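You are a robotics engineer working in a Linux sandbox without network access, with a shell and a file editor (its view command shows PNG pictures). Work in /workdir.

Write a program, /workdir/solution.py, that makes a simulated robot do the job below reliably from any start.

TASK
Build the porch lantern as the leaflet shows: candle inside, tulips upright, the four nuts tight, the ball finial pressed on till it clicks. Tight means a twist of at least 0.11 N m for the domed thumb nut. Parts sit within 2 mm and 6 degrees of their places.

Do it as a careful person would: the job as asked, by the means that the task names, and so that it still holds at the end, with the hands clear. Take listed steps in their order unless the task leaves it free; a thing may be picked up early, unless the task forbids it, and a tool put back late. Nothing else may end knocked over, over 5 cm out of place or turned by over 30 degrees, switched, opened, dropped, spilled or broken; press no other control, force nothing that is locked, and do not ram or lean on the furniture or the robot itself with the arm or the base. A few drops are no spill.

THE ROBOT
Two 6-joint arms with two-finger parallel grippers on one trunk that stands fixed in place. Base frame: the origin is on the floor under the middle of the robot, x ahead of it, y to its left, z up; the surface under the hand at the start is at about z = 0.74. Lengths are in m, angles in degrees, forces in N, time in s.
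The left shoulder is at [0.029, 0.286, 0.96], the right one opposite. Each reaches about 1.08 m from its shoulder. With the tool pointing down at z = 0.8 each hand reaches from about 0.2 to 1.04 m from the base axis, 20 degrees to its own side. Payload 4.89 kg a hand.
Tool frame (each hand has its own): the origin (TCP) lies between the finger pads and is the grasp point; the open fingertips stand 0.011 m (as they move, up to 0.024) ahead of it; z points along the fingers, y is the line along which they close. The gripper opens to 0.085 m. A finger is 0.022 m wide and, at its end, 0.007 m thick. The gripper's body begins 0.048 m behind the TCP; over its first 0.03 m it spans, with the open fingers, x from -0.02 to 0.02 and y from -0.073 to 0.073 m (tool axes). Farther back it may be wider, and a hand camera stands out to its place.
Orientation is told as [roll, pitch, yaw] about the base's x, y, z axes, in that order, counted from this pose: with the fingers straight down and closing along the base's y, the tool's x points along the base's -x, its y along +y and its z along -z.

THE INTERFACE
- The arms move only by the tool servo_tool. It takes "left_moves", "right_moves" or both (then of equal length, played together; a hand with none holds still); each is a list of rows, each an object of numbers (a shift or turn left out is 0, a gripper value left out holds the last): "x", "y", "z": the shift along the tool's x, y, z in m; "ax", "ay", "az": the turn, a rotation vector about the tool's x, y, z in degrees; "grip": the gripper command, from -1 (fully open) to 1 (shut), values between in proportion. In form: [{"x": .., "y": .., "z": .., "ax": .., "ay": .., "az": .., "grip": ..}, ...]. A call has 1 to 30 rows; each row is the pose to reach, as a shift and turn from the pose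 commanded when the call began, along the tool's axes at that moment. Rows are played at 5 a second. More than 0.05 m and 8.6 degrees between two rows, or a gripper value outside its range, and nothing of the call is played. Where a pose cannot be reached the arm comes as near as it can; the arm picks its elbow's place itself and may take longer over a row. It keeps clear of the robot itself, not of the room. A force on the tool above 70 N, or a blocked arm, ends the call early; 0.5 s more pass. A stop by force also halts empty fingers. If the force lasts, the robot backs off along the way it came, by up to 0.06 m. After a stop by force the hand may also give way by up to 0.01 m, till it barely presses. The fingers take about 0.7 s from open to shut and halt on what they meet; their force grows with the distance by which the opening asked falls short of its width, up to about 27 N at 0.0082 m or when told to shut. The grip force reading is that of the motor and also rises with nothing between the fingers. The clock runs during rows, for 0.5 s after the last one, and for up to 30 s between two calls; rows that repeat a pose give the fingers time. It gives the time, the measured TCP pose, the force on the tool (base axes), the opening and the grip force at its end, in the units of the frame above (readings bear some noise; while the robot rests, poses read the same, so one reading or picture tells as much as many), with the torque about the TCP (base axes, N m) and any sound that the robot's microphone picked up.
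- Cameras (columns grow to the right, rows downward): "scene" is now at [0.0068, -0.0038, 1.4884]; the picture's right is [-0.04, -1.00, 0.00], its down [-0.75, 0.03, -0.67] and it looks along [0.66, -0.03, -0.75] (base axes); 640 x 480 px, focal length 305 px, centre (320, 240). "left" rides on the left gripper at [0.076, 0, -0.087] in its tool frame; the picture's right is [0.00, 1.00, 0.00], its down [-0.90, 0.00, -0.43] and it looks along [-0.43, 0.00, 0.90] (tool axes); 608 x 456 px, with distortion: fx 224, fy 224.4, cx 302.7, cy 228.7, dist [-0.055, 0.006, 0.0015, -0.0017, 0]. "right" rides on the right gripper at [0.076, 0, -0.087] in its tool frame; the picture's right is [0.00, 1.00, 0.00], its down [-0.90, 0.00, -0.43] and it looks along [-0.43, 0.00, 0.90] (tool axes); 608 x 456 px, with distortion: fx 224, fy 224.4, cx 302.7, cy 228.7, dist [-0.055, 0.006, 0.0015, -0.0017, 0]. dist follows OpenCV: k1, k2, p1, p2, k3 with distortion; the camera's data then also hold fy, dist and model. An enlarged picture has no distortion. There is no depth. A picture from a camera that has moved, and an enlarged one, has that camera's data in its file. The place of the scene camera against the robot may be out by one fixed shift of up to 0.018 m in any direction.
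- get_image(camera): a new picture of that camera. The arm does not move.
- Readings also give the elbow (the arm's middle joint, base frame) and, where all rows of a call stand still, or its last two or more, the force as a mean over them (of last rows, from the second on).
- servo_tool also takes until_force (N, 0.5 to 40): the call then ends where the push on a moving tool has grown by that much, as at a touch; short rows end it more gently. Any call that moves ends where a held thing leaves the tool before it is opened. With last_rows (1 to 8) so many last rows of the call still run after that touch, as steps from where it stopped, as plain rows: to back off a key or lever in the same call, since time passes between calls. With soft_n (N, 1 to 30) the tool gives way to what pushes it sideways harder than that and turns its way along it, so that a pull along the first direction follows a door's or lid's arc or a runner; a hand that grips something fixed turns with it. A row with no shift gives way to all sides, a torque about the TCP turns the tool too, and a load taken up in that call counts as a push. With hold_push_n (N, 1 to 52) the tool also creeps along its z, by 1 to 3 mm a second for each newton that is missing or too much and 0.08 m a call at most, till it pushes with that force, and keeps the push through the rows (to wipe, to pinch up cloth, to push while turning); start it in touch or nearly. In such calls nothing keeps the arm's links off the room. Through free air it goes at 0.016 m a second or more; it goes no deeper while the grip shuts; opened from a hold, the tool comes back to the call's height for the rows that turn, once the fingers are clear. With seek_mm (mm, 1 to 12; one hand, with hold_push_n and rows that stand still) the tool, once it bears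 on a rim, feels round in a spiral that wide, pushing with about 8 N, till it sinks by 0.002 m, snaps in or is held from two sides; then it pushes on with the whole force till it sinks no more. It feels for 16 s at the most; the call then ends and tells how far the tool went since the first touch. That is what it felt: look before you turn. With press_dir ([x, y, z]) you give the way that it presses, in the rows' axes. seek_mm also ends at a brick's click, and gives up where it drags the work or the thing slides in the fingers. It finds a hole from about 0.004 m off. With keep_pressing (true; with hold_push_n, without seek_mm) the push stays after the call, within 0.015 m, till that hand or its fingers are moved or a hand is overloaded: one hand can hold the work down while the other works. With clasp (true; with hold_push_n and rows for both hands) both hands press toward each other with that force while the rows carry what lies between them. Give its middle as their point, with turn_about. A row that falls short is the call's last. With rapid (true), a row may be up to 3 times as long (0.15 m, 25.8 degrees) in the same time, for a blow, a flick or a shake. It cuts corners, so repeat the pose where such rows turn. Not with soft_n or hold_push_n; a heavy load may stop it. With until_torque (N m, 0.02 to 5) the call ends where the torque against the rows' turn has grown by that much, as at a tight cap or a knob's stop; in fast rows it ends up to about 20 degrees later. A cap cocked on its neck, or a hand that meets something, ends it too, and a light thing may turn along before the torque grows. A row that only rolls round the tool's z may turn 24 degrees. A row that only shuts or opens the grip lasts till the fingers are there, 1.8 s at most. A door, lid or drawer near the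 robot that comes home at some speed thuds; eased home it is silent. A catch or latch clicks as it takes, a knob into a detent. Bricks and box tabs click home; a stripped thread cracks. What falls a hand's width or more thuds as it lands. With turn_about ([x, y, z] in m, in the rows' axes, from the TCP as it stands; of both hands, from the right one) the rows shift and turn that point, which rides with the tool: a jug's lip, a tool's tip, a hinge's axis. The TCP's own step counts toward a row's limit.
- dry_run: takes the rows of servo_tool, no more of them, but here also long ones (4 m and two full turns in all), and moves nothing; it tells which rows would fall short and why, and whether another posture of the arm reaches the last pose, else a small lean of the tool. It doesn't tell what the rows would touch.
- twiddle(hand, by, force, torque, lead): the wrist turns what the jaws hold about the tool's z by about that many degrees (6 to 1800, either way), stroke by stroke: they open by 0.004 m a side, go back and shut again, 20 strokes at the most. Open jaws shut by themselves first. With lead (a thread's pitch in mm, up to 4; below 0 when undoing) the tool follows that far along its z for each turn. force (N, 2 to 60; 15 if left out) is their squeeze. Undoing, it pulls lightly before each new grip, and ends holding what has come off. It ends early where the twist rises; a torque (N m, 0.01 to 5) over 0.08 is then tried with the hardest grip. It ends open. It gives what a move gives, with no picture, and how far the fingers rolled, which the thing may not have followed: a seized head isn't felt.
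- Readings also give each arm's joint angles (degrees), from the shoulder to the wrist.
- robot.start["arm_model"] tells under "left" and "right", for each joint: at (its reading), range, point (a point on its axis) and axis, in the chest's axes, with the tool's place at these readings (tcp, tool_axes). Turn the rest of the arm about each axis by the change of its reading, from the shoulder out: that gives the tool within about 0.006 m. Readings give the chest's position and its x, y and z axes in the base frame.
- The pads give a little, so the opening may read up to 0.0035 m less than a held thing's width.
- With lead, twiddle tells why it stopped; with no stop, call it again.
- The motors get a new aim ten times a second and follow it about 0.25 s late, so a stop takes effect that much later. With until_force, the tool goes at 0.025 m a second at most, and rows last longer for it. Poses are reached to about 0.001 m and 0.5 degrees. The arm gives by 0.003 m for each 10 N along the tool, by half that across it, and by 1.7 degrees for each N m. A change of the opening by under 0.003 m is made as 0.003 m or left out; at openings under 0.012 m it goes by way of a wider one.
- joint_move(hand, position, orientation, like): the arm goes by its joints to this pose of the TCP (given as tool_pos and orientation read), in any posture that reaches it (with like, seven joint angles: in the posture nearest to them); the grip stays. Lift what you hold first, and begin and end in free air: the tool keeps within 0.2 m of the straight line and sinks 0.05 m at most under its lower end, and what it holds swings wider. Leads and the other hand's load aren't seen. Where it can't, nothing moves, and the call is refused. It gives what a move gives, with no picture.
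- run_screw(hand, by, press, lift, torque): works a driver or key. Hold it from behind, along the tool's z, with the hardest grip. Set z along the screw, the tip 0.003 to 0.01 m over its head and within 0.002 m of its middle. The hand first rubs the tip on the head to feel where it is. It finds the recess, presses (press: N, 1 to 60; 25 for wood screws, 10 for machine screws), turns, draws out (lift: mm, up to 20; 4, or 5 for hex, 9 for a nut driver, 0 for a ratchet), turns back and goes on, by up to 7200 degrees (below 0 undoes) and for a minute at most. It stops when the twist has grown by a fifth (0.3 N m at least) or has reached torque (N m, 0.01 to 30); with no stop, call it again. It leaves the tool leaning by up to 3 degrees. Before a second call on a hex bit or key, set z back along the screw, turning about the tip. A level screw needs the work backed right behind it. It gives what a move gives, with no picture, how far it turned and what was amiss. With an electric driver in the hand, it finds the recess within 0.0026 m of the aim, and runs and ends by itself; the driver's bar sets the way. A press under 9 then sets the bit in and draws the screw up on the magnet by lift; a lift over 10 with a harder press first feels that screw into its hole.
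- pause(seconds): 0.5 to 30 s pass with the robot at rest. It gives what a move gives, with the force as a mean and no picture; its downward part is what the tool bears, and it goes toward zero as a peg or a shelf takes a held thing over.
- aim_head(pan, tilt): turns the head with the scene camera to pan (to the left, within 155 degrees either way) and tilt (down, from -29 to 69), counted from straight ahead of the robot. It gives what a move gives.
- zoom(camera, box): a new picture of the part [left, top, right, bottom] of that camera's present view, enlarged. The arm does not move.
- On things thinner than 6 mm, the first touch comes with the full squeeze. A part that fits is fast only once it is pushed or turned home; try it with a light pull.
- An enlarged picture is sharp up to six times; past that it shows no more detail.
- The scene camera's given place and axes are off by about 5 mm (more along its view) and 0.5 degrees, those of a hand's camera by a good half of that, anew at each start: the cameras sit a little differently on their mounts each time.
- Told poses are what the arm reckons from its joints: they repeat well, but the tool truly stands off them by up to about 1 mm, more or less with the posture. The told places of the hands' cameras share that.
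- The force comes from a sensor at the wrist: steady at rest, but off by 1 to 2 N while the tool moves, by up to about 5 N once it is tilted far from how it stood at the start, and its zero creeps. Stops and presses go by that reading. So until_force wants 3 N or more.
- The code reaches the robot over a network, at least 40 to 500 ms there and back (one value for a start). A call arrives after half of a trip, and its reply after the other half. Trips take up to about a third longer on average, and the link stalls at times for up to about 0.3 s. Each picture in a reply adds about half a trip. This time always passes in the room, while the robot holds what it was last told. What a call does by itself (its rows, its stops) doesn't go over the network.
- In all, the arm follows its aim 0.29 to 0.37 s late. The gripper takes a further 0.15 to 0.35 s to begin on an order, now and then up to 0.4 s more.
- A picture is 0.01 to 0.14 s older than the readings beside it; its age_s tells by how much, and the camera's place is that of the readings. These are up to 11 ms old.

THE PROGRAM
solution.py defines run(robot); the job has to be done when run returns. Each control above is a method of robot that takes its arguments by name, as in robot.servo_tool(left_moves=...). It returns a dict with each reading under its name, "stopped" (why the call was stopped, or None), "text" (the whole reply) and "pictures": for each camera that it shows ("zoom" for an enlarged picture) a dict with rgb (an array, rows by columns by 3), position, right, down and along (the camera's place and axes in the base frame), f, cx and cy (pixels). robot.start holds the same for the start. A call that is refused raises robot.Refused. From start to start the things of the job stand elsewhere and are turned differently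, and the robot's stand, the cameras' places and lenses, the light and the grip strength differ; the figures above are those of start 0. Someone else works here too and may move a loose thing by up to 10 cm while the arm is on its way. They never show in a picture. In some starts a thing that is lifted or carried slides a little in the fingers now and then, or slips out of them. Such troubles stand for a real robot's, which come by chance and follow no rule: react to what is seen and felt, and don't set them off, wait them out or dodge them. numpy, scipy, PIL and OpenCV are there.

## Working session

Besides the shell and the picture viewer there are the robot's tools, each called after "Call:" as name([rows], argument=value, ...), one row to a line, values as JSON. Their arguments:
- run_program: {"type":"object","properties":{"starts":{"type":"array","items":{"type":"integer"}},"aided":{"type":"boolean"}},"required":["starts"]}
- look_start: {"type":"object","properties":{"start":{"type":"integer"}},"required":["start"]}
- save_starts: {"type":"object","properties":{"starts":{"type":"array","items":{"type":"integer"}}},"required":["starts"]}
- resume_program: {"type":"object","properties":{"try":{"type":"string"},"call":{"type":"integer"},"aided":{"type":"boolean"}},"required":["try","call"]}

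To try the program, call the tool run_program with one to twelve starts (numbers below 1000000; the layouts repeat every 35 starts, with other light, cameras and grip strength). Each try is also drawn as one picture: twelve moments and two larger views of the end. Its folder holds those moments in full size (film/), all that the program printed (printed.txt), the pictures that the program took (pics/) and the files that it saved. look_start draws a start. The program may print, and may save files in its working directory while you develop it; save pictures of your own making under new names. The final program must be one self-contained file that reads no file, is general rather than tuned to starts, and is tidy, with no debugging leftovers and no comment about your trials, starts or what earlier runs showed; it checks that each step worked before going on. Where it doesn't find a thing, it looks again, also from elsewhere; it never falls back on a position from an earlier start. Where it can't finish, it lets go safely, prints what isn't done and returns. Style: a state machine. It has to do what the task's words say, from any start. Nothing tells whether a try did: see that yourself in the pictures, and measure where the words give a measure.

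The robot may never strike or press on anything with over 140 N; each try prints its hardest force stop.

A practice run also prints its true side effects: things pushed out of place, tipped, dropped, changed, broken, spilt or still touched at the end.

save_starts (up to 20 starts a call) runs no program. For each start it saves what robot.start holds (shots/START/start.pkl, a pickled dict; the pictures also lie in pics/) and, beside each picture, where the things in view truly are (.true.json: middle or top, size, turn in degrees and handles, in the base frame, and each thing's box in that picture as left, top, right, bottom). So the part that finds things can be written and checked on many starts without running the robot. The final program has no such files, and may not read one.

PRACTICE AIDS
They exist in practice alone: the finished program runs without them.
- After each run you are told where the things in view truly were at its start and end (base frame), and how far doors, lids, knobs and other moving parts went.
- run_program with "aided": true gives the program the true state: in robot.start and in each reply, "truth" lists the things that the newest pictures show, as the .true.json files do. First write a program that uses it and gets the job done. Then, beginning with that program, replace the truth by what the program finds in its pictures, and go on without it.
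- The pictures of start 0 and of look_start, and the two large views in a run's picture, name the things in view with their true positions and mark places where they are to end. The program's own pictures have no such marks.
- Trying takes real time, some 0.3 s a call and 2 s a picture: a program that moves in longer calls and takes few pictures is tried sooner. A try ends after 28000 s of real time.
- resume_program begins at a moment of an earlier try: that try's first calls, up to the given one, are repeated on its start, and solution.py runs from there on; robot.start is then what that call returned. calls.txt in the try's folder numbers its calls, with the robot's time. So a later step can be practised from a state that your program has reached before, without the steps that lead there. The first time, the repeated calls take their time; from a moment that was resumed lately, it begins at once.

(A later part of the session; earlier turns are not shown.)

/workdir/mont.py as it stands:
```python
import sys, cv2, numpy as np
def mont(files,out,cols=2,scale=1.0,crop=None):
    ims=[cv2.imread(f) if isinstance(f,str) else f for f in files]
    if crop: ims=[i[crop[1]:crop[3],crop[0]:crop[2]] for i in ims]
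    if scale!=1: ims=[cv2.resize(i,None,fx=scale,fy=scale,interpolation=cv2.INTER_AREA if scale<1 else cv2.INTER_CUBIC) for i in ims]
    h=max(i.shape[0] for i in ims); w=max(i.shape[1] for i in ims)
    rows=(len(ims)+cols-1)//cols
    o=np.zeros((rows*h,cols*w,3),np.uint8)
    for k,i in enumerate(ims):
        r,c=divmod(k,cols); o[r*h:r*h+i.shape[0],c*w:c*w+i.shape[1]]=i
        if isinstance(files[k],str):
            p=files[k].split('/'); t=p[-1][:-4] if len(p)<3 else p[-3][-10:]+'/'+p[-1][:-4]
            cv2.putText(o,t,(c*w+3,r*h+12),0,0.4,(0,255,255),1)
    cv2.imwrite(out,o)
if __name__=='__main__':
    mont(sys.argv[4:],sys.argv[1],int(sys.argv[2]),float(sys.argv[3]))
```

Call:
run_program(starts=[4,13,15,19,22,2], aided=true)

```text
start 4: the program ran to its end; ended at 34 s after 15 calls; force stops 0; side effects: none; picture: runs/007_start4/film.png
truly, at the start (base frame, m): lantern base middle [0.552, -0.043, 0.828], turned 80.0 degrees; candle holder middle [0.658, -0.382, 0.755], turned 162.0 degrees; battery candle middle [0.382, -0.283, 0.78], turned -175.0 degrees; grooved corner post middle [0.488, 0.095, 0.809], turned -90.0 degrees; tulip panel middle [0.464, -0.185, 0.807], turned -90.0 degrees; grooved corner post middle [0.568, 0.096, 0.809], turned -90.0 degrees; tulip panel middle [0.509, -0.185, 0.807], turned -90.0 degrees; grooved corner post middle [0.488, 0.155, 0.809], turned 0.0 degrees; tulip panel middle [0.554, -0.184, 0.807], turned -90.0 degrees; grooved corner post middle [0.568, 0.156, 0.809], turned 0.0 degrees; tulip panel middle [0.599, -0.184, 0.807], turned -90.0 degrees; lantern top frame middle [0.563, 0.271, 0.766], turned -90.0 degrees; lantern roof middle [0.566, -0.347, 0.78], turned 19.0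 degrees; domed thumb nut middle [0.388, 0.288, 0.756], turned -82.0 degrees; domed thumb nut middle [0.383, 0.047, 0.756], turned -127.0 degrees; domed thumb nut middle [0.614, 0.062, 0.756], turned 90.0 degrees
truly, at the end (base frame, m): lantern base middle [0.552, -0.043, 0.828], turned 80.0 degrees; candle holder middle [0.658, -0.382, 0.755], turned 162.0 degrees; battery candle middle [0.382, -0.283, 0.78], turned -175.0 degrees; grooved corner post middle [0.488, 0.095, 0.809], turned -90.0 degrees; tulip panel middle [0.464, -0.185, 0.807], turned -90.0 degrees; grooved corner post middle [0.568, 0.096, 0.809], turned -90.0 degrees; tulip panel middle [0.509, -0.185, 0.807], turned -90.0 degrees; grooved corner post middle [0.488, 0.155, 0.809], turned 0.0 degrees; tulip panel middle [0.554, -0.184, 0.807], turned -90.0 degrees; grooved corner post middle [0.568, 0.156, 0.809], turned 0.0 degrees; tulip panel middle [0.599, -0.184, 0.807], turned -90.0 degrees; lantern top frame middle [0.563, 0.271, 0.766], turned -90.0 degrees; lantern roof middle [0.566, -0.347, 0.78], turned 19.0 degrees; domed thumb nut middle [0.388, 0.288, 0.756], turned -82.0 degrees; domed thumb nut middle [0.383, 0.047, 0.756], turned -127.0 degrees; domed thumb nut middle [0.614, 0.062, 0.756], turned 90.0 degrees

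start 13: the program ran to its end; ended at 33 s after 13 calls; force stops 0; side effects: none; picture: runs/007_start13/film.png
truly, at the start (base frame, m): lantern base middle [0.421, -0.051, 0.828], turned -114.0 degrees; candle holder middle [0.402, -0.434, 0.757], turned 3.0 degrees; battery candle middle [0.278, -0.267, 0.78], turned -5.0 degrees; grooved corner post middle [0.396, 0.07, 0.809], turned -91.0 degrees; tulip panel middle [0.367, -0.209, 0.807], turned -91.0 degrees; grooved corner post middle [0.476, 0.069, 0.809], turned -91.0 degrees; tulip panel middle [0.412, -0.21, 0.807], turned -91.0 degrees; grooved corner post middle [0.396, 0.13, 0.809], turned -1.0 degrees; tulip panel middle [0.457, -0.211, 0.807], turned -91.0 degrees; grooved corner post middle [0.476, 0.129, 0.809], turned -1.0 degrees; tulip panel middle [0.502, -0.211, 0.807], turned -91.0 degrees; lantern top frame middle [0.473, 0.244, 0.766], turned -91.0 degrees; lantern roof middle [0.533, -0.423, 0.78], turned 33.0 degrees; domed thumb nut middle [0.282, 0.038, 0.756], turned 73.0 degrees; domed thumb nut middle [0.246, 0.203, 0.756], turned 24.0 degrees; domed thumb nut middle [0.344, 0.185, 0.756], turned 60.0 degrees
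truly, at the end (base frame, m): lantern base middle [0.421, -0.051, 0.828], turned -114.0 degrees; candle holder middle [0.402, -0.434, 0.757], turned 3.0 degrees; battery candle middle [0.278, -0.267, 0.78], turned -5.0 degrees; grooved corner post middle [0.396, 0.07, 0.809], turned -91.0 degrees; tulip panel middle [0.367, -0.209, 0.807], turned -91.0 degrees; grooved corner post middle [0.476, 0.069, 0.809], turned -91.0 degrees; tulip panel middle [0.412, -0.21, 0.807], turned -91.0 degrees; grooved corner post middle [0.396, 0.13, 0.809], turned -1.0 degrees; tulip panel middle [0.457, -0.211, 0.807], turned -91.0 degrees; grooved corner post middle [0.476, 0.129, 0.809], turned -1.0 degrees; tulip panel middle [0.502, -0.211, 0.807], turned -91.0 degrees; lantern top frame middle [0.473, 0.244, 0.766], turned -91.0 degrees; lantern roof middle [0.533, -0.423, 0.78], turned 33.0 degrees; domed thumb nut middle [0.282, 0.038, 0.756], turned 73.0 degrees; domed thumb nut middle [0.246, 0.203, 0.756], turned 24.0 degrees; domed thumb nut middle [0.344, 0.185, 0.756], turned 60.0 degrees

start 15: the program ran to its end; ended at 39 s after 14 calls; force stops 0; side effects: none; picture: runs/007_start15/film.png
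truly, at the start (base frame, m): lantern base middle [0.509, 0.084, 0.828], turned -81.0 degrees; candle holder middle [0.408, -0.187, 0.758], turned -69.0 degrees; battery candle middle [0.366, -0.103, 0.78], turned -135.0 degrees; grooved corner post middle [0.495, 0.23, 0.809], turned -90.0 degrees; tulip panel middle [0.47, -0.05, 0.807], turned -90.0 degrees; grooved corner post middle [0.575, 0.23, 0.809], turned -90.0 degrees; tulip panel middle [0.515, -0.05, 0.807], turned -90.0 degrees; grooved corner post middle [0.495, 0.29, 0.809], turned 0.0 degrees; tulip panel middle [0.56, -0.05, 0.807], turned -90.0 degrees; grooved corner post middle [0.575, 0.29, 0.809], turned 0.0 degrees; tulip panel middle [0.605, -0.05, 0.807], turned -90.0 degrees; lantern top frame middle [0.57, 0.405, 0.766], turned -90.0 degrees; lantern roof middle [0.661, -0.245, 0.779], turned 179.0 degrees; domed thumb nut middle [0.642, 0.249, 0.756], turned -70.0 degrees; domed thumb nut middle [0.577, 0.184, 0.756], turned -82.0 degrees; domed thumb nut middle [0.666, 0.313, 0.747], turned -5.0 degrees
truly, at the end (base frame, m): lantern base middle [0.509, 0.084, 0.828], turned -81.0 degrees; candle holder middle [0.408, -0.187, 0.758], turned -69.0 degrees; battery candle middle [0.366, -0.103, 0.78], turned -135.0 degrees; grooved corner post middle [0.495, 0.23, 0.809], turned -90.0 degrees; tulip panel middle [0.47, -0.05, 0.807], turned -90.0 degrees; grooved corner post middle [0.575, 0.23, 0.809], turned -90.0 degrees; tulip panel middle [0.515, -0.05, 0.807], turned -90.0 degrees; grooved corner post middle [0.495, 0.29, 0.809], turned 0.0 degrees; tulip panel middle [0.56, -0.05, 0.807], turned -90.0 degrees; grooved corner post middle [0.575, 0.29, 0.809], turned 0.0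 degrees; tulip panel middle [0.605, -0.05, 0.807], turned -90.0 degrees; lantern top frame middle [0.57, 0.405, 0.766], turned -90.0 degrees; lantern roof middle [0.661, -0.245, 0.779], turned 179.0 degrees; domed thumb nut middle [0.642, 0.249, 0.756], turned -70.0 degrees; domed thumb nut middle [0.577, 0.184, 0.756], turned -82.0 degrees; domed thumb nut middle [0.666, 0.313, 0.747], turned -5.0 degrees

start 19: the program ran to its end; ended at 34 s after 14 calls; force stops 0; side effects: none; picture: runs/007_start19/film.png
truly, at the start (base frame, m): lantern base middle [0.41, 0.065, 0.828], turned 90.0 degrees; candle holder middle [0.478, -0.317, 0.758], turned 120.0 degrees; battery candle middle [0.217, -0.078, 0.775], turned 41.0 degrees; grooved corner post middle [0.395, 0.18, 0.809], turned -90.0 degrees; tulip panel middle [0.37, -0.1, 0.807], turned -90.0 degrees; grooved corner post middle [0.475, 0.18, 0.809], turned -90.0 degrees; tulip panel middle [0.415, -0.1, 0.807], turned -90.0 degrees; grooved corner post middle [0.395, 0.24, 0.809], turned 0.0 degrees; tulip panel middle [0.46, -0.1, 0.807], turned -90.0 degrees; grooved corner post middle [0.475, 0.24, 0.809], turned 0.0 degrees; tulip panel middle [0.505, -0.1, 0.807], turned -90.0 degrees; lantern top frame middle [0.47, 0.355, 0.766], turned -90.0 degrees; lantern roof middle [0.345, -0.288, 0.78], turned -13.0 degrees; domed thumb nut middle [0.298, 0.372, 0.756], turned -39.0 degrees; domed thumb nut middle [0.269, 0.176, 0.756], turned 148.0 degrees; domed thumb nut middle [0.53, 0.157, 0.756], turned -126.0 degrees
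truly, at the end (base frame, m): lantern base middle [0.41, 0.065, 0.828], turned 90.0 degrees; candle holder middle [0.478, -0.317, 0.758], turned 120.0 degrees; battery candle middle [0.217, -0.078, 0.775], turned 41.0 degrees; grooved corner post middle [0.395, 0.18, 0.809], turned -90.0 degrees; tulip panel middle [0.37, -0.1, 0.807], turned -90.0 degrees; grooved corner post middle [0.475, 0.18, 0.809], turned -90.0 degrees; tulip panel middle [0.415, -0.1, 0.807], turned -90.0 degrees; grooved corner post middle [0.395, 0.24, 0.809], turned 0.0 degrees; tulip panel middle [0.46, -0.1, 0.807], turned -90.0 degrees; grooved corner post middle [0.475, 0.24, 0.809], turned 0.0 degrees; tulip panel middle [0.505, -0.1, 0.807], turned -90.0 degrees; lantern top frame middle [0.47, 0.355, 0.766], turned -90.0 degrees; lantern roof middle [0.345, -0.288, 0.78], turned -13.0 degrees; domed thumb nut middle [0.298, 0.372, 0.756], turned -39.0 degrees; domed thumb nut middle [0.269, 0.176, 0.756], turned 148.0 degrees; domed thumb nut middle [0.53, 0.157, 0.756], turned -126.0 degrees

start 22: the program crashed; ended at 5 s after 1 calls; force stops 0; side effects: none; picture: runs/007_start22/film.png
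truly, at the start (base frame, m): lantern base middle [0.554, -0.05, 0.828], turned 180.0 degrees; candle holder middle [0.497, -0.33, 0.758], turned 162.0 degrees; battery candle middle [0.42, 0.026, 0.776], turned 110.0 degrees; grooved corner post middle [0.595, 0.08, 0.809], turned -90.0 degrees; tulip panel middle [0.57, -0.2, 0.807], turned -90.0 degrees; grooved corner post middle [0.675, 0.08, 0.809], turned -90.0 degrees; tulip panel middle [0.615, -0.2, 0.807], turned -90.0 degrees; grooved corner post middle [0.595, 0.14, 0.809], turned 0.0 degrees; tulip panel middle [0.66, -0.2, 0.807], turned -90.0 degrees; grooved corner post middle [0.675, 0.14, 0.809], turned 0.0 degrees; tulip panel middle [0.705, -0.2, 0.807], turned -90.0 degrees; lantern top frame middle [0.67, 0.255, 0.766], turned -90.0 degrees; lantern roof middle [0.758, -0.362, 0.779], turned -41.0 degrees; domed thumb nut middle [0.538, -0.245, 0.756], turned -53.0 degrees; domed thumb nut middle [0.669, 0.018, 0.756], turned 45.0 degrees; domed thumb nut middle [0.548, 0.136, 0.756], turned 80.0 degrees
truly, at the end (base frame, m): lantern base middle [0.554, -0.05, 0.828], turned 180.0 degrees; candle holder middle [0.497, -0.33, 0.758], turned 162.0 degrees; battery candle middle [0.42, 0.026, 0.776], turned 110.0 degrees; grooved corner post middle [0.595, 0.08, 0.809], turned -90.0 degrees; tulip panel middle [0.57, -0.2, 0.807], turned -90.0 degrees; grooved corner post middle [0.675, 0.08, 0.809], turned -90.0 degrees; tulip panel middle [0.615, -0.2, 0.807], turned -90.0 degrees; grooved corner post middle [0.595, 0.14, 0.809], turned 0.0 degrees; tulip panel middle [0.66, -0.2, 0.807], turned -90.0 degrees; grooved corner post middle [0.675, 0.14, 0.809], turned 0.0 degrees; tulip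 panel middle [0.705, -0.2, 0.807], turned -90.0 degrees; lantern top frame middle [0.67, 0.255, 0.766], turned -90.0 degrees; lantern roof middle [0.758, -0.362, 0.779], turned -41.0 degrees; domed thumb nut middle [0.538, -0.245, 0.756], turned -53.0 degrees; domed thumb nut middle [0.669, 0.018, 0.756], turned 45.0 degrees; domed thumb nut middle [0.548, 0.136, 0.756], turned 80.0 degrees
Traceback (most recent call last):
  File "solution.py", line 1168, in run
    for a in arms.values(): a.travel(pose((380,a.sign*520,1090),upright(0)),none)
                            ~~~~~~~~^^^^^^^^^^^^^^^^^^^^^^^^^^^^^^^^^^^^^^^^^^^^^
  File "solution.py", line 941, in travel
    raise Trouble(f"the arm stopped on its way: {stop}")
<run_path>.Trouble: the arm stopped on its way: stopped in row 16 (left hand): the arm was blocked (forearm on something outside); the commanded pose is now the measured one

start 2: the program ran to its end; ended at 35 s after 14 calls; force stops 0; side effects: none; picture: runs/007_start2/film.png
truly, at the start (base frame, m): lantern base middle [0.388, -0.053, 0.828], turned -19.0 degrees; candle holder middle [0.399, -0.377, 0.758], turned 57.0 degrees; battery candle middle [0.289, -0.242, 0.78], turned 161.0 degrees; grooved corner post middle [0.444, 0.078, 0.809], turned -90.0 degrees; tulip panel middle [0.417, -0.202, 0.807], turned -90.0 degrees; grooved corner post middle [0.524, 0.077, 0.809], turned -90.0 degrees; tulip panel middle [0.462, -0.202, 0.807], turned -90.0 degrees; grooved corner post middle [0.444, 0.138, 0.809], turned 0.0 degrees; tulip panel middle [0.507, -0.202, 0.807], turned -90.0 degrees; grooved corner post middle [0.524, 0.137, 0.809], turned 0.0 degrees; tulip panel middle [0.552, -0.203, 0.807],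 turned -90.0 degrees; lantern top frame middle [0.52, 0.252, 0.766], turned -90.0 degrees; lantern roof middle [0.581, -0.361, 0.78], turned -13.0 degrees; domed thumb nut middle [0.296, 0.272, 0.756], turned 41.0 degrees; domed thumb nut middle [0.389, 0.071, 0.756], turned -14.0 degrees; domed thumb nut middle [0.613, 0.214, 0.748], turned 153.0 degrees
truly, at the end (base frame, m): lantern base middle [0.388, -0.053, 0.828], turned -19.0 degrees; candle holder middle [0.399, -0.377, 0.758], turned 57.0 degrees; battery candle middle [0.289, -0.242, 0.78], turned 161.0 degrees; grooved corner post middle [0.444, 0.078, 0.809], turned -90.0 degrees; tulip panel middle [0.417, -0.202, 0.807], turned -90.0 degrees; grooved corner post middle [0.524, 0.077, 0.809], turned -90.0 degrees; tulip panel middle [0.462, -0.202, 0.807], turned -90.0 degrees; grooved corner post middle [0.444, 0.138, 0.809], turned 0.0 degrees; tulip panel middle [0.507, -0.202, 0.807], turned -90.0 degrees; grooved corner post middle [0.524, 0.137, 0.809], turned 0.0 degrees; tulip panel middle [0.552, -0.203, 0.807], turned -90.0 degrees; lantern top frame middle [0.52, 0.252, 0.766], turned -90.0 degrees; lantern roof middle [0.581, -0.361, 0.78], turned -13.0 degrees; domed thumb nut middle [0.296, 0.272, 0.756], turned 41.0 degrees; domed thumb nut middle [0.389, 0.071, 0.756], turned -14.0 degrees; domed thumb nut middle [0.613, 0.214, 0.748], turned 153.0 degrees
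```

```bash
cd /workdir; ls runs/007_start22/film; python3 - <<'E'
import pickle,cv2,glob,numpy as np
from mont import mont
f=sorted(glob.glob('runs/007_start22/film/*'))
a=[cv2.imread(f[-1])]+[pickle.load(open(f'shots/{s}/start.pkl','rb'))['pictures']['scene']['rgb'][:,:,::-1] for s in (11,)]
mont([np.clip(i*1.8,0,255).astype(np.uint8) for i in a],'tmp/a.png',2)
print(pickle.load(open(f'shots/22/start.pkl','rb'))['left_tool_pos'])
E
```

```text
00_0s.png
01_0s.png
02_0s.png
03_0s.png
04_0s.png
05_0s.png
06_5s.png
07_5s.png
08_5s.png
09_5s.png
10_5s.png
11_5s.png
[0.5313, 0.1786, 1.0922]
```

View /workdir/tmp/a.png

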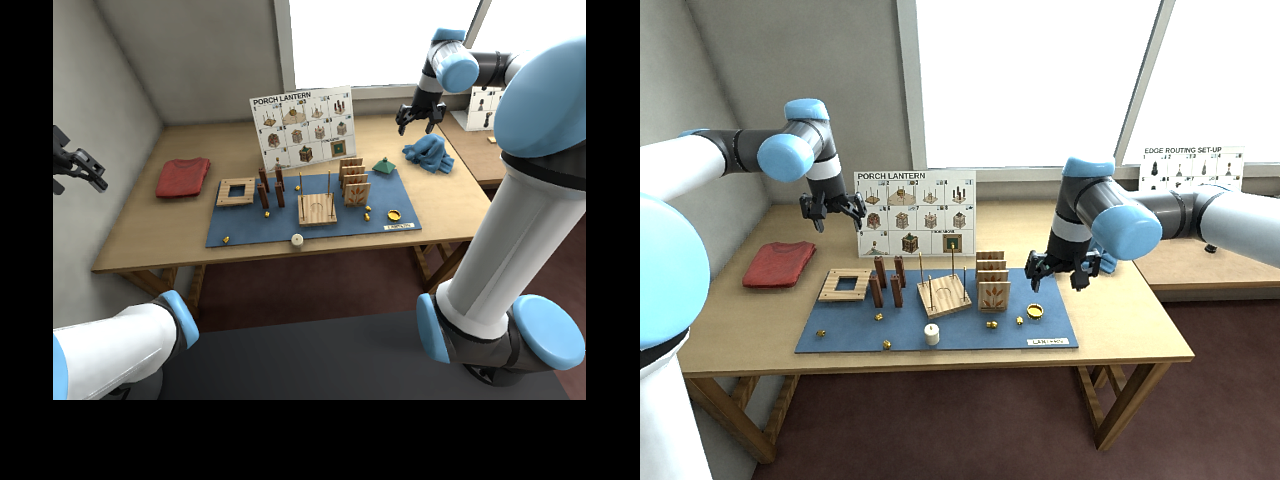

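```bash
cd /workdir && ls -la . src dev && cat build.sh && cat src/0_head.py src/a_geometry.py src/b_shapes.py
```

```text
.:
total 108
drwxr-xr-x  9 agent agent  4096 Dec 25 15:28 .
drwxr-xr-x 22 root  root   4096 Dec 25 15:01 ..
-rwxr-xr-x  1 agent agent   350 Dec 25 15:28 build.sh
drwxr-xr-x  2 agent agent  4096 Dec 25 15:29 dev
-rw-r--r--  1 agent agent   902 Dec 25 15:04 mont.py
drwxr-xr-x  2 agent agent  4096 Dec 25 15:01 pics
drwxr-xr-x 14 agent agent  4096 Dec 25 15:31 runs
drwxr-xr-x 27 agent agent  4096 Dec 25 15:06 shots
-rw-r--r--  1 agent agent 51053 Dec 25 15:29 solution.py
drwxr-xr-x  2 agent agent  4096 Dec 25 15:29 src
drwxr-xr-x  3 agent agent  4096 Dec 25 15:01 start0
drwxr-xr-x  2 agent agent  4096 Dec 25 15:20 tmp
-rw-r--r--  1 agent agent   513 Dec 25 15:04 tr.py
-rw-r--r--  1 agent agent  1037 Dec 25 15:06 tr2.py

dev:
total 56
drwxr-xr-x 2 agent agent 4096 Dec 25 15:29 .
drwxr-xr-x 9 agent agent 4096 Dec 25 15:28 ..
-rw-r--r-- 1 agent agent  978 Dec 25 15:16 cal1.py
-rw-r--r-- 1 agent agent 1600 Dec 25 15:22 col.py
-rw-r--r-- 1 agent agent 5760 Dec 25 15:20 dims.py
-rw-r--r-- 1 agent agent 2290 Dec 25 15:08 e1.py
-rw-r--r-- 1 agent agent 1468 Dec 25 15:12 e2.py
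-rw-r--r-- 1 agent agent 1891 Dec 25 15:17 e3.py
-rw-r--r-- 1 agent agent 1048 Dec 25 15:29 e4.py
-rw-r--r-- 1 agent agent 3127 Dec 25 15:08 explib.py
-rw-r--r-- 1 agent agent 2230 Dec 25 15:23 fx.py
-rw-r--r-- 1 agent agent  682 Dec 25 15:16 off.py
-rw-r--r-- 1 agent agent 1647 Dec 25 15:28 t1.py

src:
total 72
drwxr-xr-x 2 agent agent  4096 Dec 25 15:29 .
drwxr-xr-x 9 agent agent  4096 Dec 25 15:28 ..
-rw-r--r-- 1 agent agent   360 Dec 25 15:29 0_head.py
-rw-r--r-- 1 agent agent  5013 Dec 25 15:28 a_geometry.py
-rw-r--r-- 1 agent agent  8610 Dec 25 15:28 b_shapes.py
-rw-r--r-- 1 agent agent 15166 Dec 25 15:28 c_vision.py
-rw-r--r-- 1 agent agent 12914 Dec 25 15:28 d_arm.py
-rw-r--r-- 1 agent agent  7935 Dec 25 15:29 e_bench.py
#!/bin/bash
# build.sh [dev driver]: joins src (and a dev driver) into solution.py
cd /workdir; python3 - "$@" <<'P'
import sys,glob
parts=[open(f).read().strip('\n') for f in sorted(glob.glob('src/*.py'))+sys.argv[1:]]
open('solution.py','w').write('\n\n\n'.join(parts)+'\n')
P
python3 -c "import ast;ast.parse(open('/workdir/solution.py').read())"
"""Builds the porch lantern. Lengths are in mm and angles in degrees, except at the robot's interface."""

import itertools
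from dataclasses import dataclass, field
from functools import cached_property, lru_cache

import cv2
import numpy as np
from scipy.spatial import ConvexHull
from scipy.spatial.transform import Rotation


def log(text):
    print(text)
# ---------------------------------------------------------------- geometry (mm, degrees)

X, Y, Z = np.eye(3)


def turn(axis, angle=1.0):
    """Rotation matrix for a turn about an axis, by the angle times the axis' length."""
    return cv2.Rodrigues(np.radians(np.asarray(axis, float) * angle))[0]


def pose(place=(0, 0, 0), axes=None):
    out = np.eye(4)
    out[:3, 3] = place
    if axes is not None:
        out[:3, :3] = axes
    return out


def level(x, y, z, yaw=0.0):
    return pose((x, y, z), turn(Z, yaw))


def inverse(T):
    return pose(-T[:3, :3].T @ T[:3, 3], T[:3, :3].T)


def apply(T, points):
    return np.asarray(points, float) @ T[:3, :3].T + T[:3, 3]


def shifted(T, shift):
    return pose(T[:3, 3] + shift, T[:3, :3])


def moved(T, x=0.0, y=0.0, z=0.0):
    """The pose shifted along its own axes."""
    return T @ pose((x, y, z))


def unit(v):
    v = np.asarray(v, float)
    return v / np.maximum(np.linalg.norm(v, axis=-1, keepdims=True), 1e-12)


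def norm(v):
    return float(np.linalg.norm(v))


def rotvec(R):
    return Rotation.from_matrix(R).as_rotvec(degrees=True)


def angle_between(a, b):
    return float(np.degrees(np.arccos(np.clip(unit(a) @ unit(b), -1, 1))))


def signed_angle(a, b, axis):
    """The turn about a unit axis that brings a in line with b."""
    return float(np.degrees(np.arctan2(np.cross(a, b) @ axis, a @ b - (a @ axis) * (b @ axis))))


def yaw_of(T):
    return float(np.degrees(np.arctan2(T[1, 0], T[0, 0])))


def wrap(angle, period=360.0):
    return (angle + period / 2) % period - period / 2


def swing(a, b):
    """The smallest rotation that takes direction a to direction b."""
    axis = np.cross(a, b)
    if norm(axis) < 1e-9:
        axis = np.cross(a, X if abs(unit(a)[0]) < 0.9 else Y)
    return turn(unit(axis), angle_between(a, b))


def blend(A, B, share):
    step = rotvec(B[:3, :3] @ A[:3, :3].T)
    return pose(A[:3, 3] + share * (B[:3, 3] - A[:3, 3]), turn(step, share) @ A[:3, :3])


def gap(A, B):
    """Distance and angle between two poses."""
    return norm(A[:3, 3] - B[:3, 3]), norm(rotvec(A[:3, :3].T @ B[:3, :3]))


def rectangle(hx, hy, z, centre=(0, 0)):
    return np.array([(centre[0] + sx * hx, centre[1] + sy * hy, z)
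                     for sx, sy in ((1, 1), (-1, 1), (-1, -1), (1, -1))], float)


def circle(r, z, centre=(0, 0), count=16):
    a = np.arange(count) * 2 * np.pi / count
    return np.c_[centre[0] + r * np.cos(a), centre[1] + r * np.sin(a), np.full(count, float(z))]


class Solid:
    """A convex body."""

    def __init__(self, corners):
        self.corners = np.asarray(corners, float)
        planes = ConvexHull(self.corners).equations
        self.planes = planes[np.unique(planes.round(5), axis=0, return_index=True)[1]]

    def distance(self, points):
        """Distance of points from the body: exact over its faces, too small near its edges."""
        return (points @ self.planes[:, :3].T + self.planes[:, 3]).max(axis=-1)

    def hides(self, points, eye, grow):
        """Which points the body, grown by a margin, hides from the eye."""
        start = points @ self.planes[:, :3].T + self.planes[:, 3] - grow
        slope = (eye - points) @ self.planes[:, :3].T
        slope[np.abs(slope) < 1e-9] = 1e-9
        cross = -start / slope
        enter = np.where(slope < 0, cross, 0).max(axis=1)
        leave = np.where(slope > 0, cross, 1).min(axis=1)
        return np.maximum(enter, 0) < np.minimum(leave, 1)


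def box(xs, ys, zs):
    return Solid([(x, y, z) for x in xs for y in ys for z in zs])


class Bodies:
    """Convex bodies put in their places, for measuring clearances."""

    def __init__(self, placed):
        self.items = [(apply(T, s.corners), s.planes[:, :3] @ T[:3, :3].T, T[:3, :3].T)
                      for solids, T in placed for s in solids]
        self.low = np.array([c.min(axis=0) for c, _, _ in self.items]).reshape(-1, 3)
        self.high = np.array([c.max(axis=0) for c, _, _ in self.items]).reshape(-1, 3)

    def clearance(self, other, enough, least=-np.inf):
        """The smallest gap to the other bodies (negative in overlap), told up to `enough`."""
        rough = np.maximum(self.low[:, None] - other.high, other.low - self.high[:, None]).max(axis=2)
        best = enough
        for flat in np.argsort(rough, axis=None):
            i, j = divmod(flat, len(other.items))
            if rough[i, j] >= best or best < least:
                break
            (a, a_faces, a_axes), (b, b_faces, b_axes) = self.items[i], other.items[j]
            across = np.cross(a_axes[:, None], b_axes[None]).reshape(-1, 3)
            across = across[np.linalg.norm(across, axis=1) > 0.05]
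            axes = np.r_[a_faces, b_faces, unit(across), [unit(a.mean(axis=0) - b.mean(axis=0))]].T
            on_a, on_b = a @ axes, b @ axes
            apart = np.maximum(on_a.min(axis=0) - on_b.max(axis=0), on_b.min(axis=0) - on_a.max(axis=0))
            best = min(best, max(apart.max(), rough[i, j]))
        return best

# ---------------------------------------------------------------- the parts of the kit

class Shape:
    """Edges, outlines and convex bodies of a part; its origin is the middle of its foot, z is up."""

    def __init__(self, name, colour, spin, shade=1.0):
        self.name = name
        self.colour = colour
        self.spin = spin        # the turn about z after which it looks the same; 0 if round
        self.shade = shade      # how much a change of brightness counts as an edge
        self.points, self.tangents = np.zeros((0, 3)), np.zeros((0, 3))
        self.flanks, self.balls, self.solids = [], [], []

    def edge(self, points, tangents):
        self.points = np.r_[self.points, points]
        self.tangents = np.r_[self.tangents, np.broadcast_to(unit(tangents), points.shape)]

    def line(self, a, b, step):
        a, b = np.array(a, float), np.array(b, float)
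        count = max(1, round(norm(b - a) / step))
        self.edge(a + np.outer((np.arange(count) + 0.5) / count, b - a), b - a)

    def loop(self, corners, step):
        for a, b in zip(corners, np.roll(corners, -1, axis=0)):
            self.line(a, b, step)

    def struts(self, lower, upper, step):
        for a, b in zip(lower, upper):
            self.line(a, b, step)

    def ring(self, r, z, count, centre=(0, 0)):
        self.edge(circle(r, z, centre, count), np.cross(Z, circle(1, 0, count=count)))

    def drum(self, r0, z0, r1, z1, count, centre=(0, 0)):
        """A cylinder or cone: a body with `count` samples on each side of its outline."""
        share = (np.arange(count) + 0.5) / max(count, 1)
        for s in share:
            self.flanks.append((*centre, r0 + s * (r1 - r0), z0 + s * (z1 - z0), r1 - r0, z1 - z0))
        self.solids.append(Solid(np.r_[circle(r0, z0, centre), circle(r1, z1, centre)]))

    def ball(self, r, z):
        self.balls.append((r, z))
        rings = [circle(r * np.cos(a), z + r * np.sin(a), count=10) for a in np.radians([-75, -38, 0, 38, 75])]
        self.solids.append(Solid(np.concatenate(rings)))

    def samples(self, eye):
        """Points and tangents on all edges and on the outline as seen from the eye."""
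        points, tangents = [self.points], [self.tangents]
        if self.flanks:
            cx, cy, r, z, dr, dz = np.array(self.flanks).T
            reach = np.maximum(np.hypot(eye[0] - cx, eye[1] - cy), 1e-6)
            cosine = (r + dr / dz * (eye[2] - z)) / reach
            for side in (-1, 1):
                a = np.arctan2(eye[1] - cy, eye[0] - cx) + side * np.arccos(np.clip(cosine, -1, 1))
                seen = np.abs(cosine) < 0.98
                points.append(np.c_[cx + r * np.cos(a), cy + r * np.sin(a), z][seen])
                tangents.append(unit(np.c_[dr * np.cos(a), dr * np.sin(a), dz])[seen])
        for r, z in self.balls:
            ray = eye - z * Z
            axes, ring = swing(Z, ray), circle(1, 0, count=36)
            near = r * r / norm(ray)
            points.append(z * Z + (ring * np.sqrt(r * r - near * near) + near * Z) @ axes.T)
            tangents.append(np.cross(Z, ring) @ axes.T)
        return np.concatenate(points), np.concatenate(tangents)

    def add(self, other, T):
        """Takes in another part that stands upright at T."""
        self.edge(apply(T, other.points), other.tangents @ T[:3, :3].T)
        for cx, cy, r, z, dr, dz in other.flanks:
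            self.flanks.append((*apply(T, (cx, cy, 0))[:2], r, z + T[2, 3], dr, dz))
        self.solids += [Solid(apply(T, solid.corners)) for solid in other.solids]

    @cached_property
    def filling(self):
        """Points spread through the part's volume."""
        low, high = self.corners.min(axis=0), self.corners.max(axis=0)
        points = low + (high - low) * (np.outer(np.arange(1, 2000), (0.8191725, 0.6710436, 0.5497005)) % 1)
        return points[np.min([solid.distance(points) for solid in self.solids], axis=0) < -0.5][:60]

    @cached_property
    def corners(self):
        return np.concatenate([solid.corners for solid in self.solids])

    @cached_property
    def middle(self):
        return (self.corners.min(axis=0) + self.corners.max(axis=0)) / 2

    @cached_property
    def radius(self):
        return float(np.linalg.norm(self.corners - self.middle, axis=1).max())


MAT_HALF, MAT_THICKNESS = (150.0, 375.0), 8.0
RODS = rectangle(50, 50, 0)[:, :2]
PLATE, RECESS, ROD_TOP = 21.2, 3.0, 158.0
POST_LENGTH, PANEL_HEIGHT, FRAME_THICKNESS = 120.0, 116.0, 10.0


def make_base():
    s = Shape("base", "wood", 90)
    s.loop(rectangle(67, 67, PLATE), 5)
    s.loop(rectangle(67, 67, 3), 10)
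    s.ring(22.85, PLATE, 28)
    s.solids.append(box((-67, 67), (-67, 67), (0, PLATE)))
    for rod in RODS:
        s.loop(rectangle(11.55, 11.55, PLATE, rod), 8)
        s.drum(2.25, PLATE, 2.25, ROD_TOP - 12, 12, rod)
        s.drum(2.4, ROD_TOP - 12, 2.4, ROD_TOP - 1, 4, rod)
    return s


def make_holder():
    s = Shape("holder", "brass", 0, shade=0.5)
    s.ring(21.9, 17.7, 48)
    s.ring(20.3, 17.7, 24)
    s.ring(21.9, 0.7, 48)
    s.drum(21.9, 0, 21.9, 17.7, 5)
    return s


def make_candle():
    s = Shape("candle", "wax", 0)
    s.ring(19, 1, 40)
    s.ring(19, 43, 40)
    s.ring(17.1, 45, 24)
    s.drum(19, 1, 19, 43, 12)
    s.drum(19, 43, 17.1, 45, 0)
    s.drum(3.6, 45, 3, 63, 0)
    return s


def make_post():
    """Its grooves open toward -x and -y."""
    s = Shape("post", "walnut", 360)
    h, g, d = 10.85, 3.0, 6.0
    section = np.array([(h, h), (-h, h), (-h, g), (-d, g), (-d, -g), (-h, -g), (-h, -h),
                        (-g, -h), (-g, -d), (g, -d), (g, -h), (h, -h)])
    s.loop(np.c_[section, np.full(len(section), POST_LENGTH)], 1.7)
    s.loop(np.c_[section, np.full(len(section), 0.4)], 2.7)
    s.ring(2.85, POST_LENGTH, 12)
    s.struts(rectangle(h, h, 0), rectangle(h, h, POST_LENGTH), 7)
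    s.solids.append(box((-h, h), (-h, h), (0.4, POST_LENGTH)))
    return s


def make_panel():
    """Its faces look along y."""
    s = Shape("panel", "wood", 180)
    s.loop(rectangle(43.5, 2.6, PANEL_HEIGHT), 3)
    s.loop(rectangle(43.5, 2.6, 0), 6)
    s.struts(rectangle(43.5, 2.6, 0), rectangle(43.5, 2.6, PANEL_HEIGHT), 7)
    s.solids.append(box((-43.5, 43.5), (-2.6, 2.6), (0, PANEL_HEIGHT)))
    return s


def make_frame():
    s = Shape("frame", "wood", 90)
    s.loop(rectangle(67, 67, FRAME_THICKNESS), 5)
    s.loop(rectangle(32, 32, FRAME_THICKNESS), 5)
    s.loop(rectangle(67, 67, 0), 10)
    s.loop(rectangle(32, 32, 0), 10)
    for rod in RODS:
        s.ring(3.0, FRAME_THICKNESS, 10, rod)
    for side in ((32, 67), (-67, -32)):
        s.solids += [box(side, (-67, 67), (0, FRAME_THICKNESS)), box((-67, 67), side, (0, FRAME_THICKNESS))]
    return s


def make_nut():
    s = Shape("nut", "brass", 0, shade=0.25)
    s.ring(8.1, 0, 32)
    s.ring(8.1, 14.5, 16)
    s.ring(5.9, 18.9, 28)
    s.drum(8.1, 0, 8.1, 14.5, 12)
    s.drum(7.3, 14.5, 5.9, 18.9, 4)
    return s


def make_roof():
    s = Shape("roof", "green", 90)
    s.loop(rectangle(38.9, 38.9, 8), 4)
    s.loop(rectangle(38.9, 38.9, 12.2), 4)
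    s.struts(rectangle(38.9, 38.9, 12.2), rectangle(10.9, 10.9, 39.2), 6)
    s.ring(8.95, 53.2, 24)
    s.drum(8.95, 39.2, 8.95, 53.2, 5)
    s.drum(2.75, 53.2, 2.75, 62, 4)
    s.solids.append(Solid(np.r_[rectangle(38.9, 38.9, 8), rectangle(38.9, 38.9, 12.2), rectangle(10.9, 10.9, 39.2)]))
    s.solids.append(box((-31.3, 31.3), (-31.3, 31.3), (0, 8)))
    return s


def make_finial():
    s = Shape("finial", "brass", 0, shade=0.25)
    s.ring(8.2, 0, 32)
    s.ring(8.2, 9.7, 16)
    s.drum(8.2, 0, 8.2, 9.7, 8)
    s.ball(10.3, 18.4)
    return s


def make_mat():
    """Its origin is the middle of its top."""
    s = Shape("mat", "blue", 180, shade=0.3)
    s.loop(rectangle(*MAT_HALF, 0), 12)
    s.solids.append(box((-MAT_HALF[0], MAT_HALF[0]), (-MAT_HALF[1], MAT_HALF[1]), (-MAT_THICKNESS, 0)))
    return s


def make_leaflet():
    """A tent card; its origin is the middle of its front edge."""
    s = Shape("leaflet", "paper", 360)
    face = np.array([(0, 210, 0), (140, 210, 262), (140, -210, 262), (0, -210, 0)], float)
    s.loop(face, 12)
    s.solids.append(Solid(np.r_[face, face + 6 * X]))
    return s


MAT, LEAFLET = make_mat(), make_leaflet()
PANEL_RACK = [box((-36, 36), (-12, -3), (0, 16)), box((-36, 36), (3, 12), (0, 16))]
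FRAME_RESTS = [box((-58, -42), (-42, 42), (-12, 0)), box((42, 58), (-42, 42), (-12, 0))]
BASE, HOLDER, CANDLE, POST, PANEL = make_base(), make_holder(), make_candle(), make_post(), make_panel()
FRAME, NUT, ROOF, FINIAL = make_frame(), make_nut(), make_roof(), make_finial()
```

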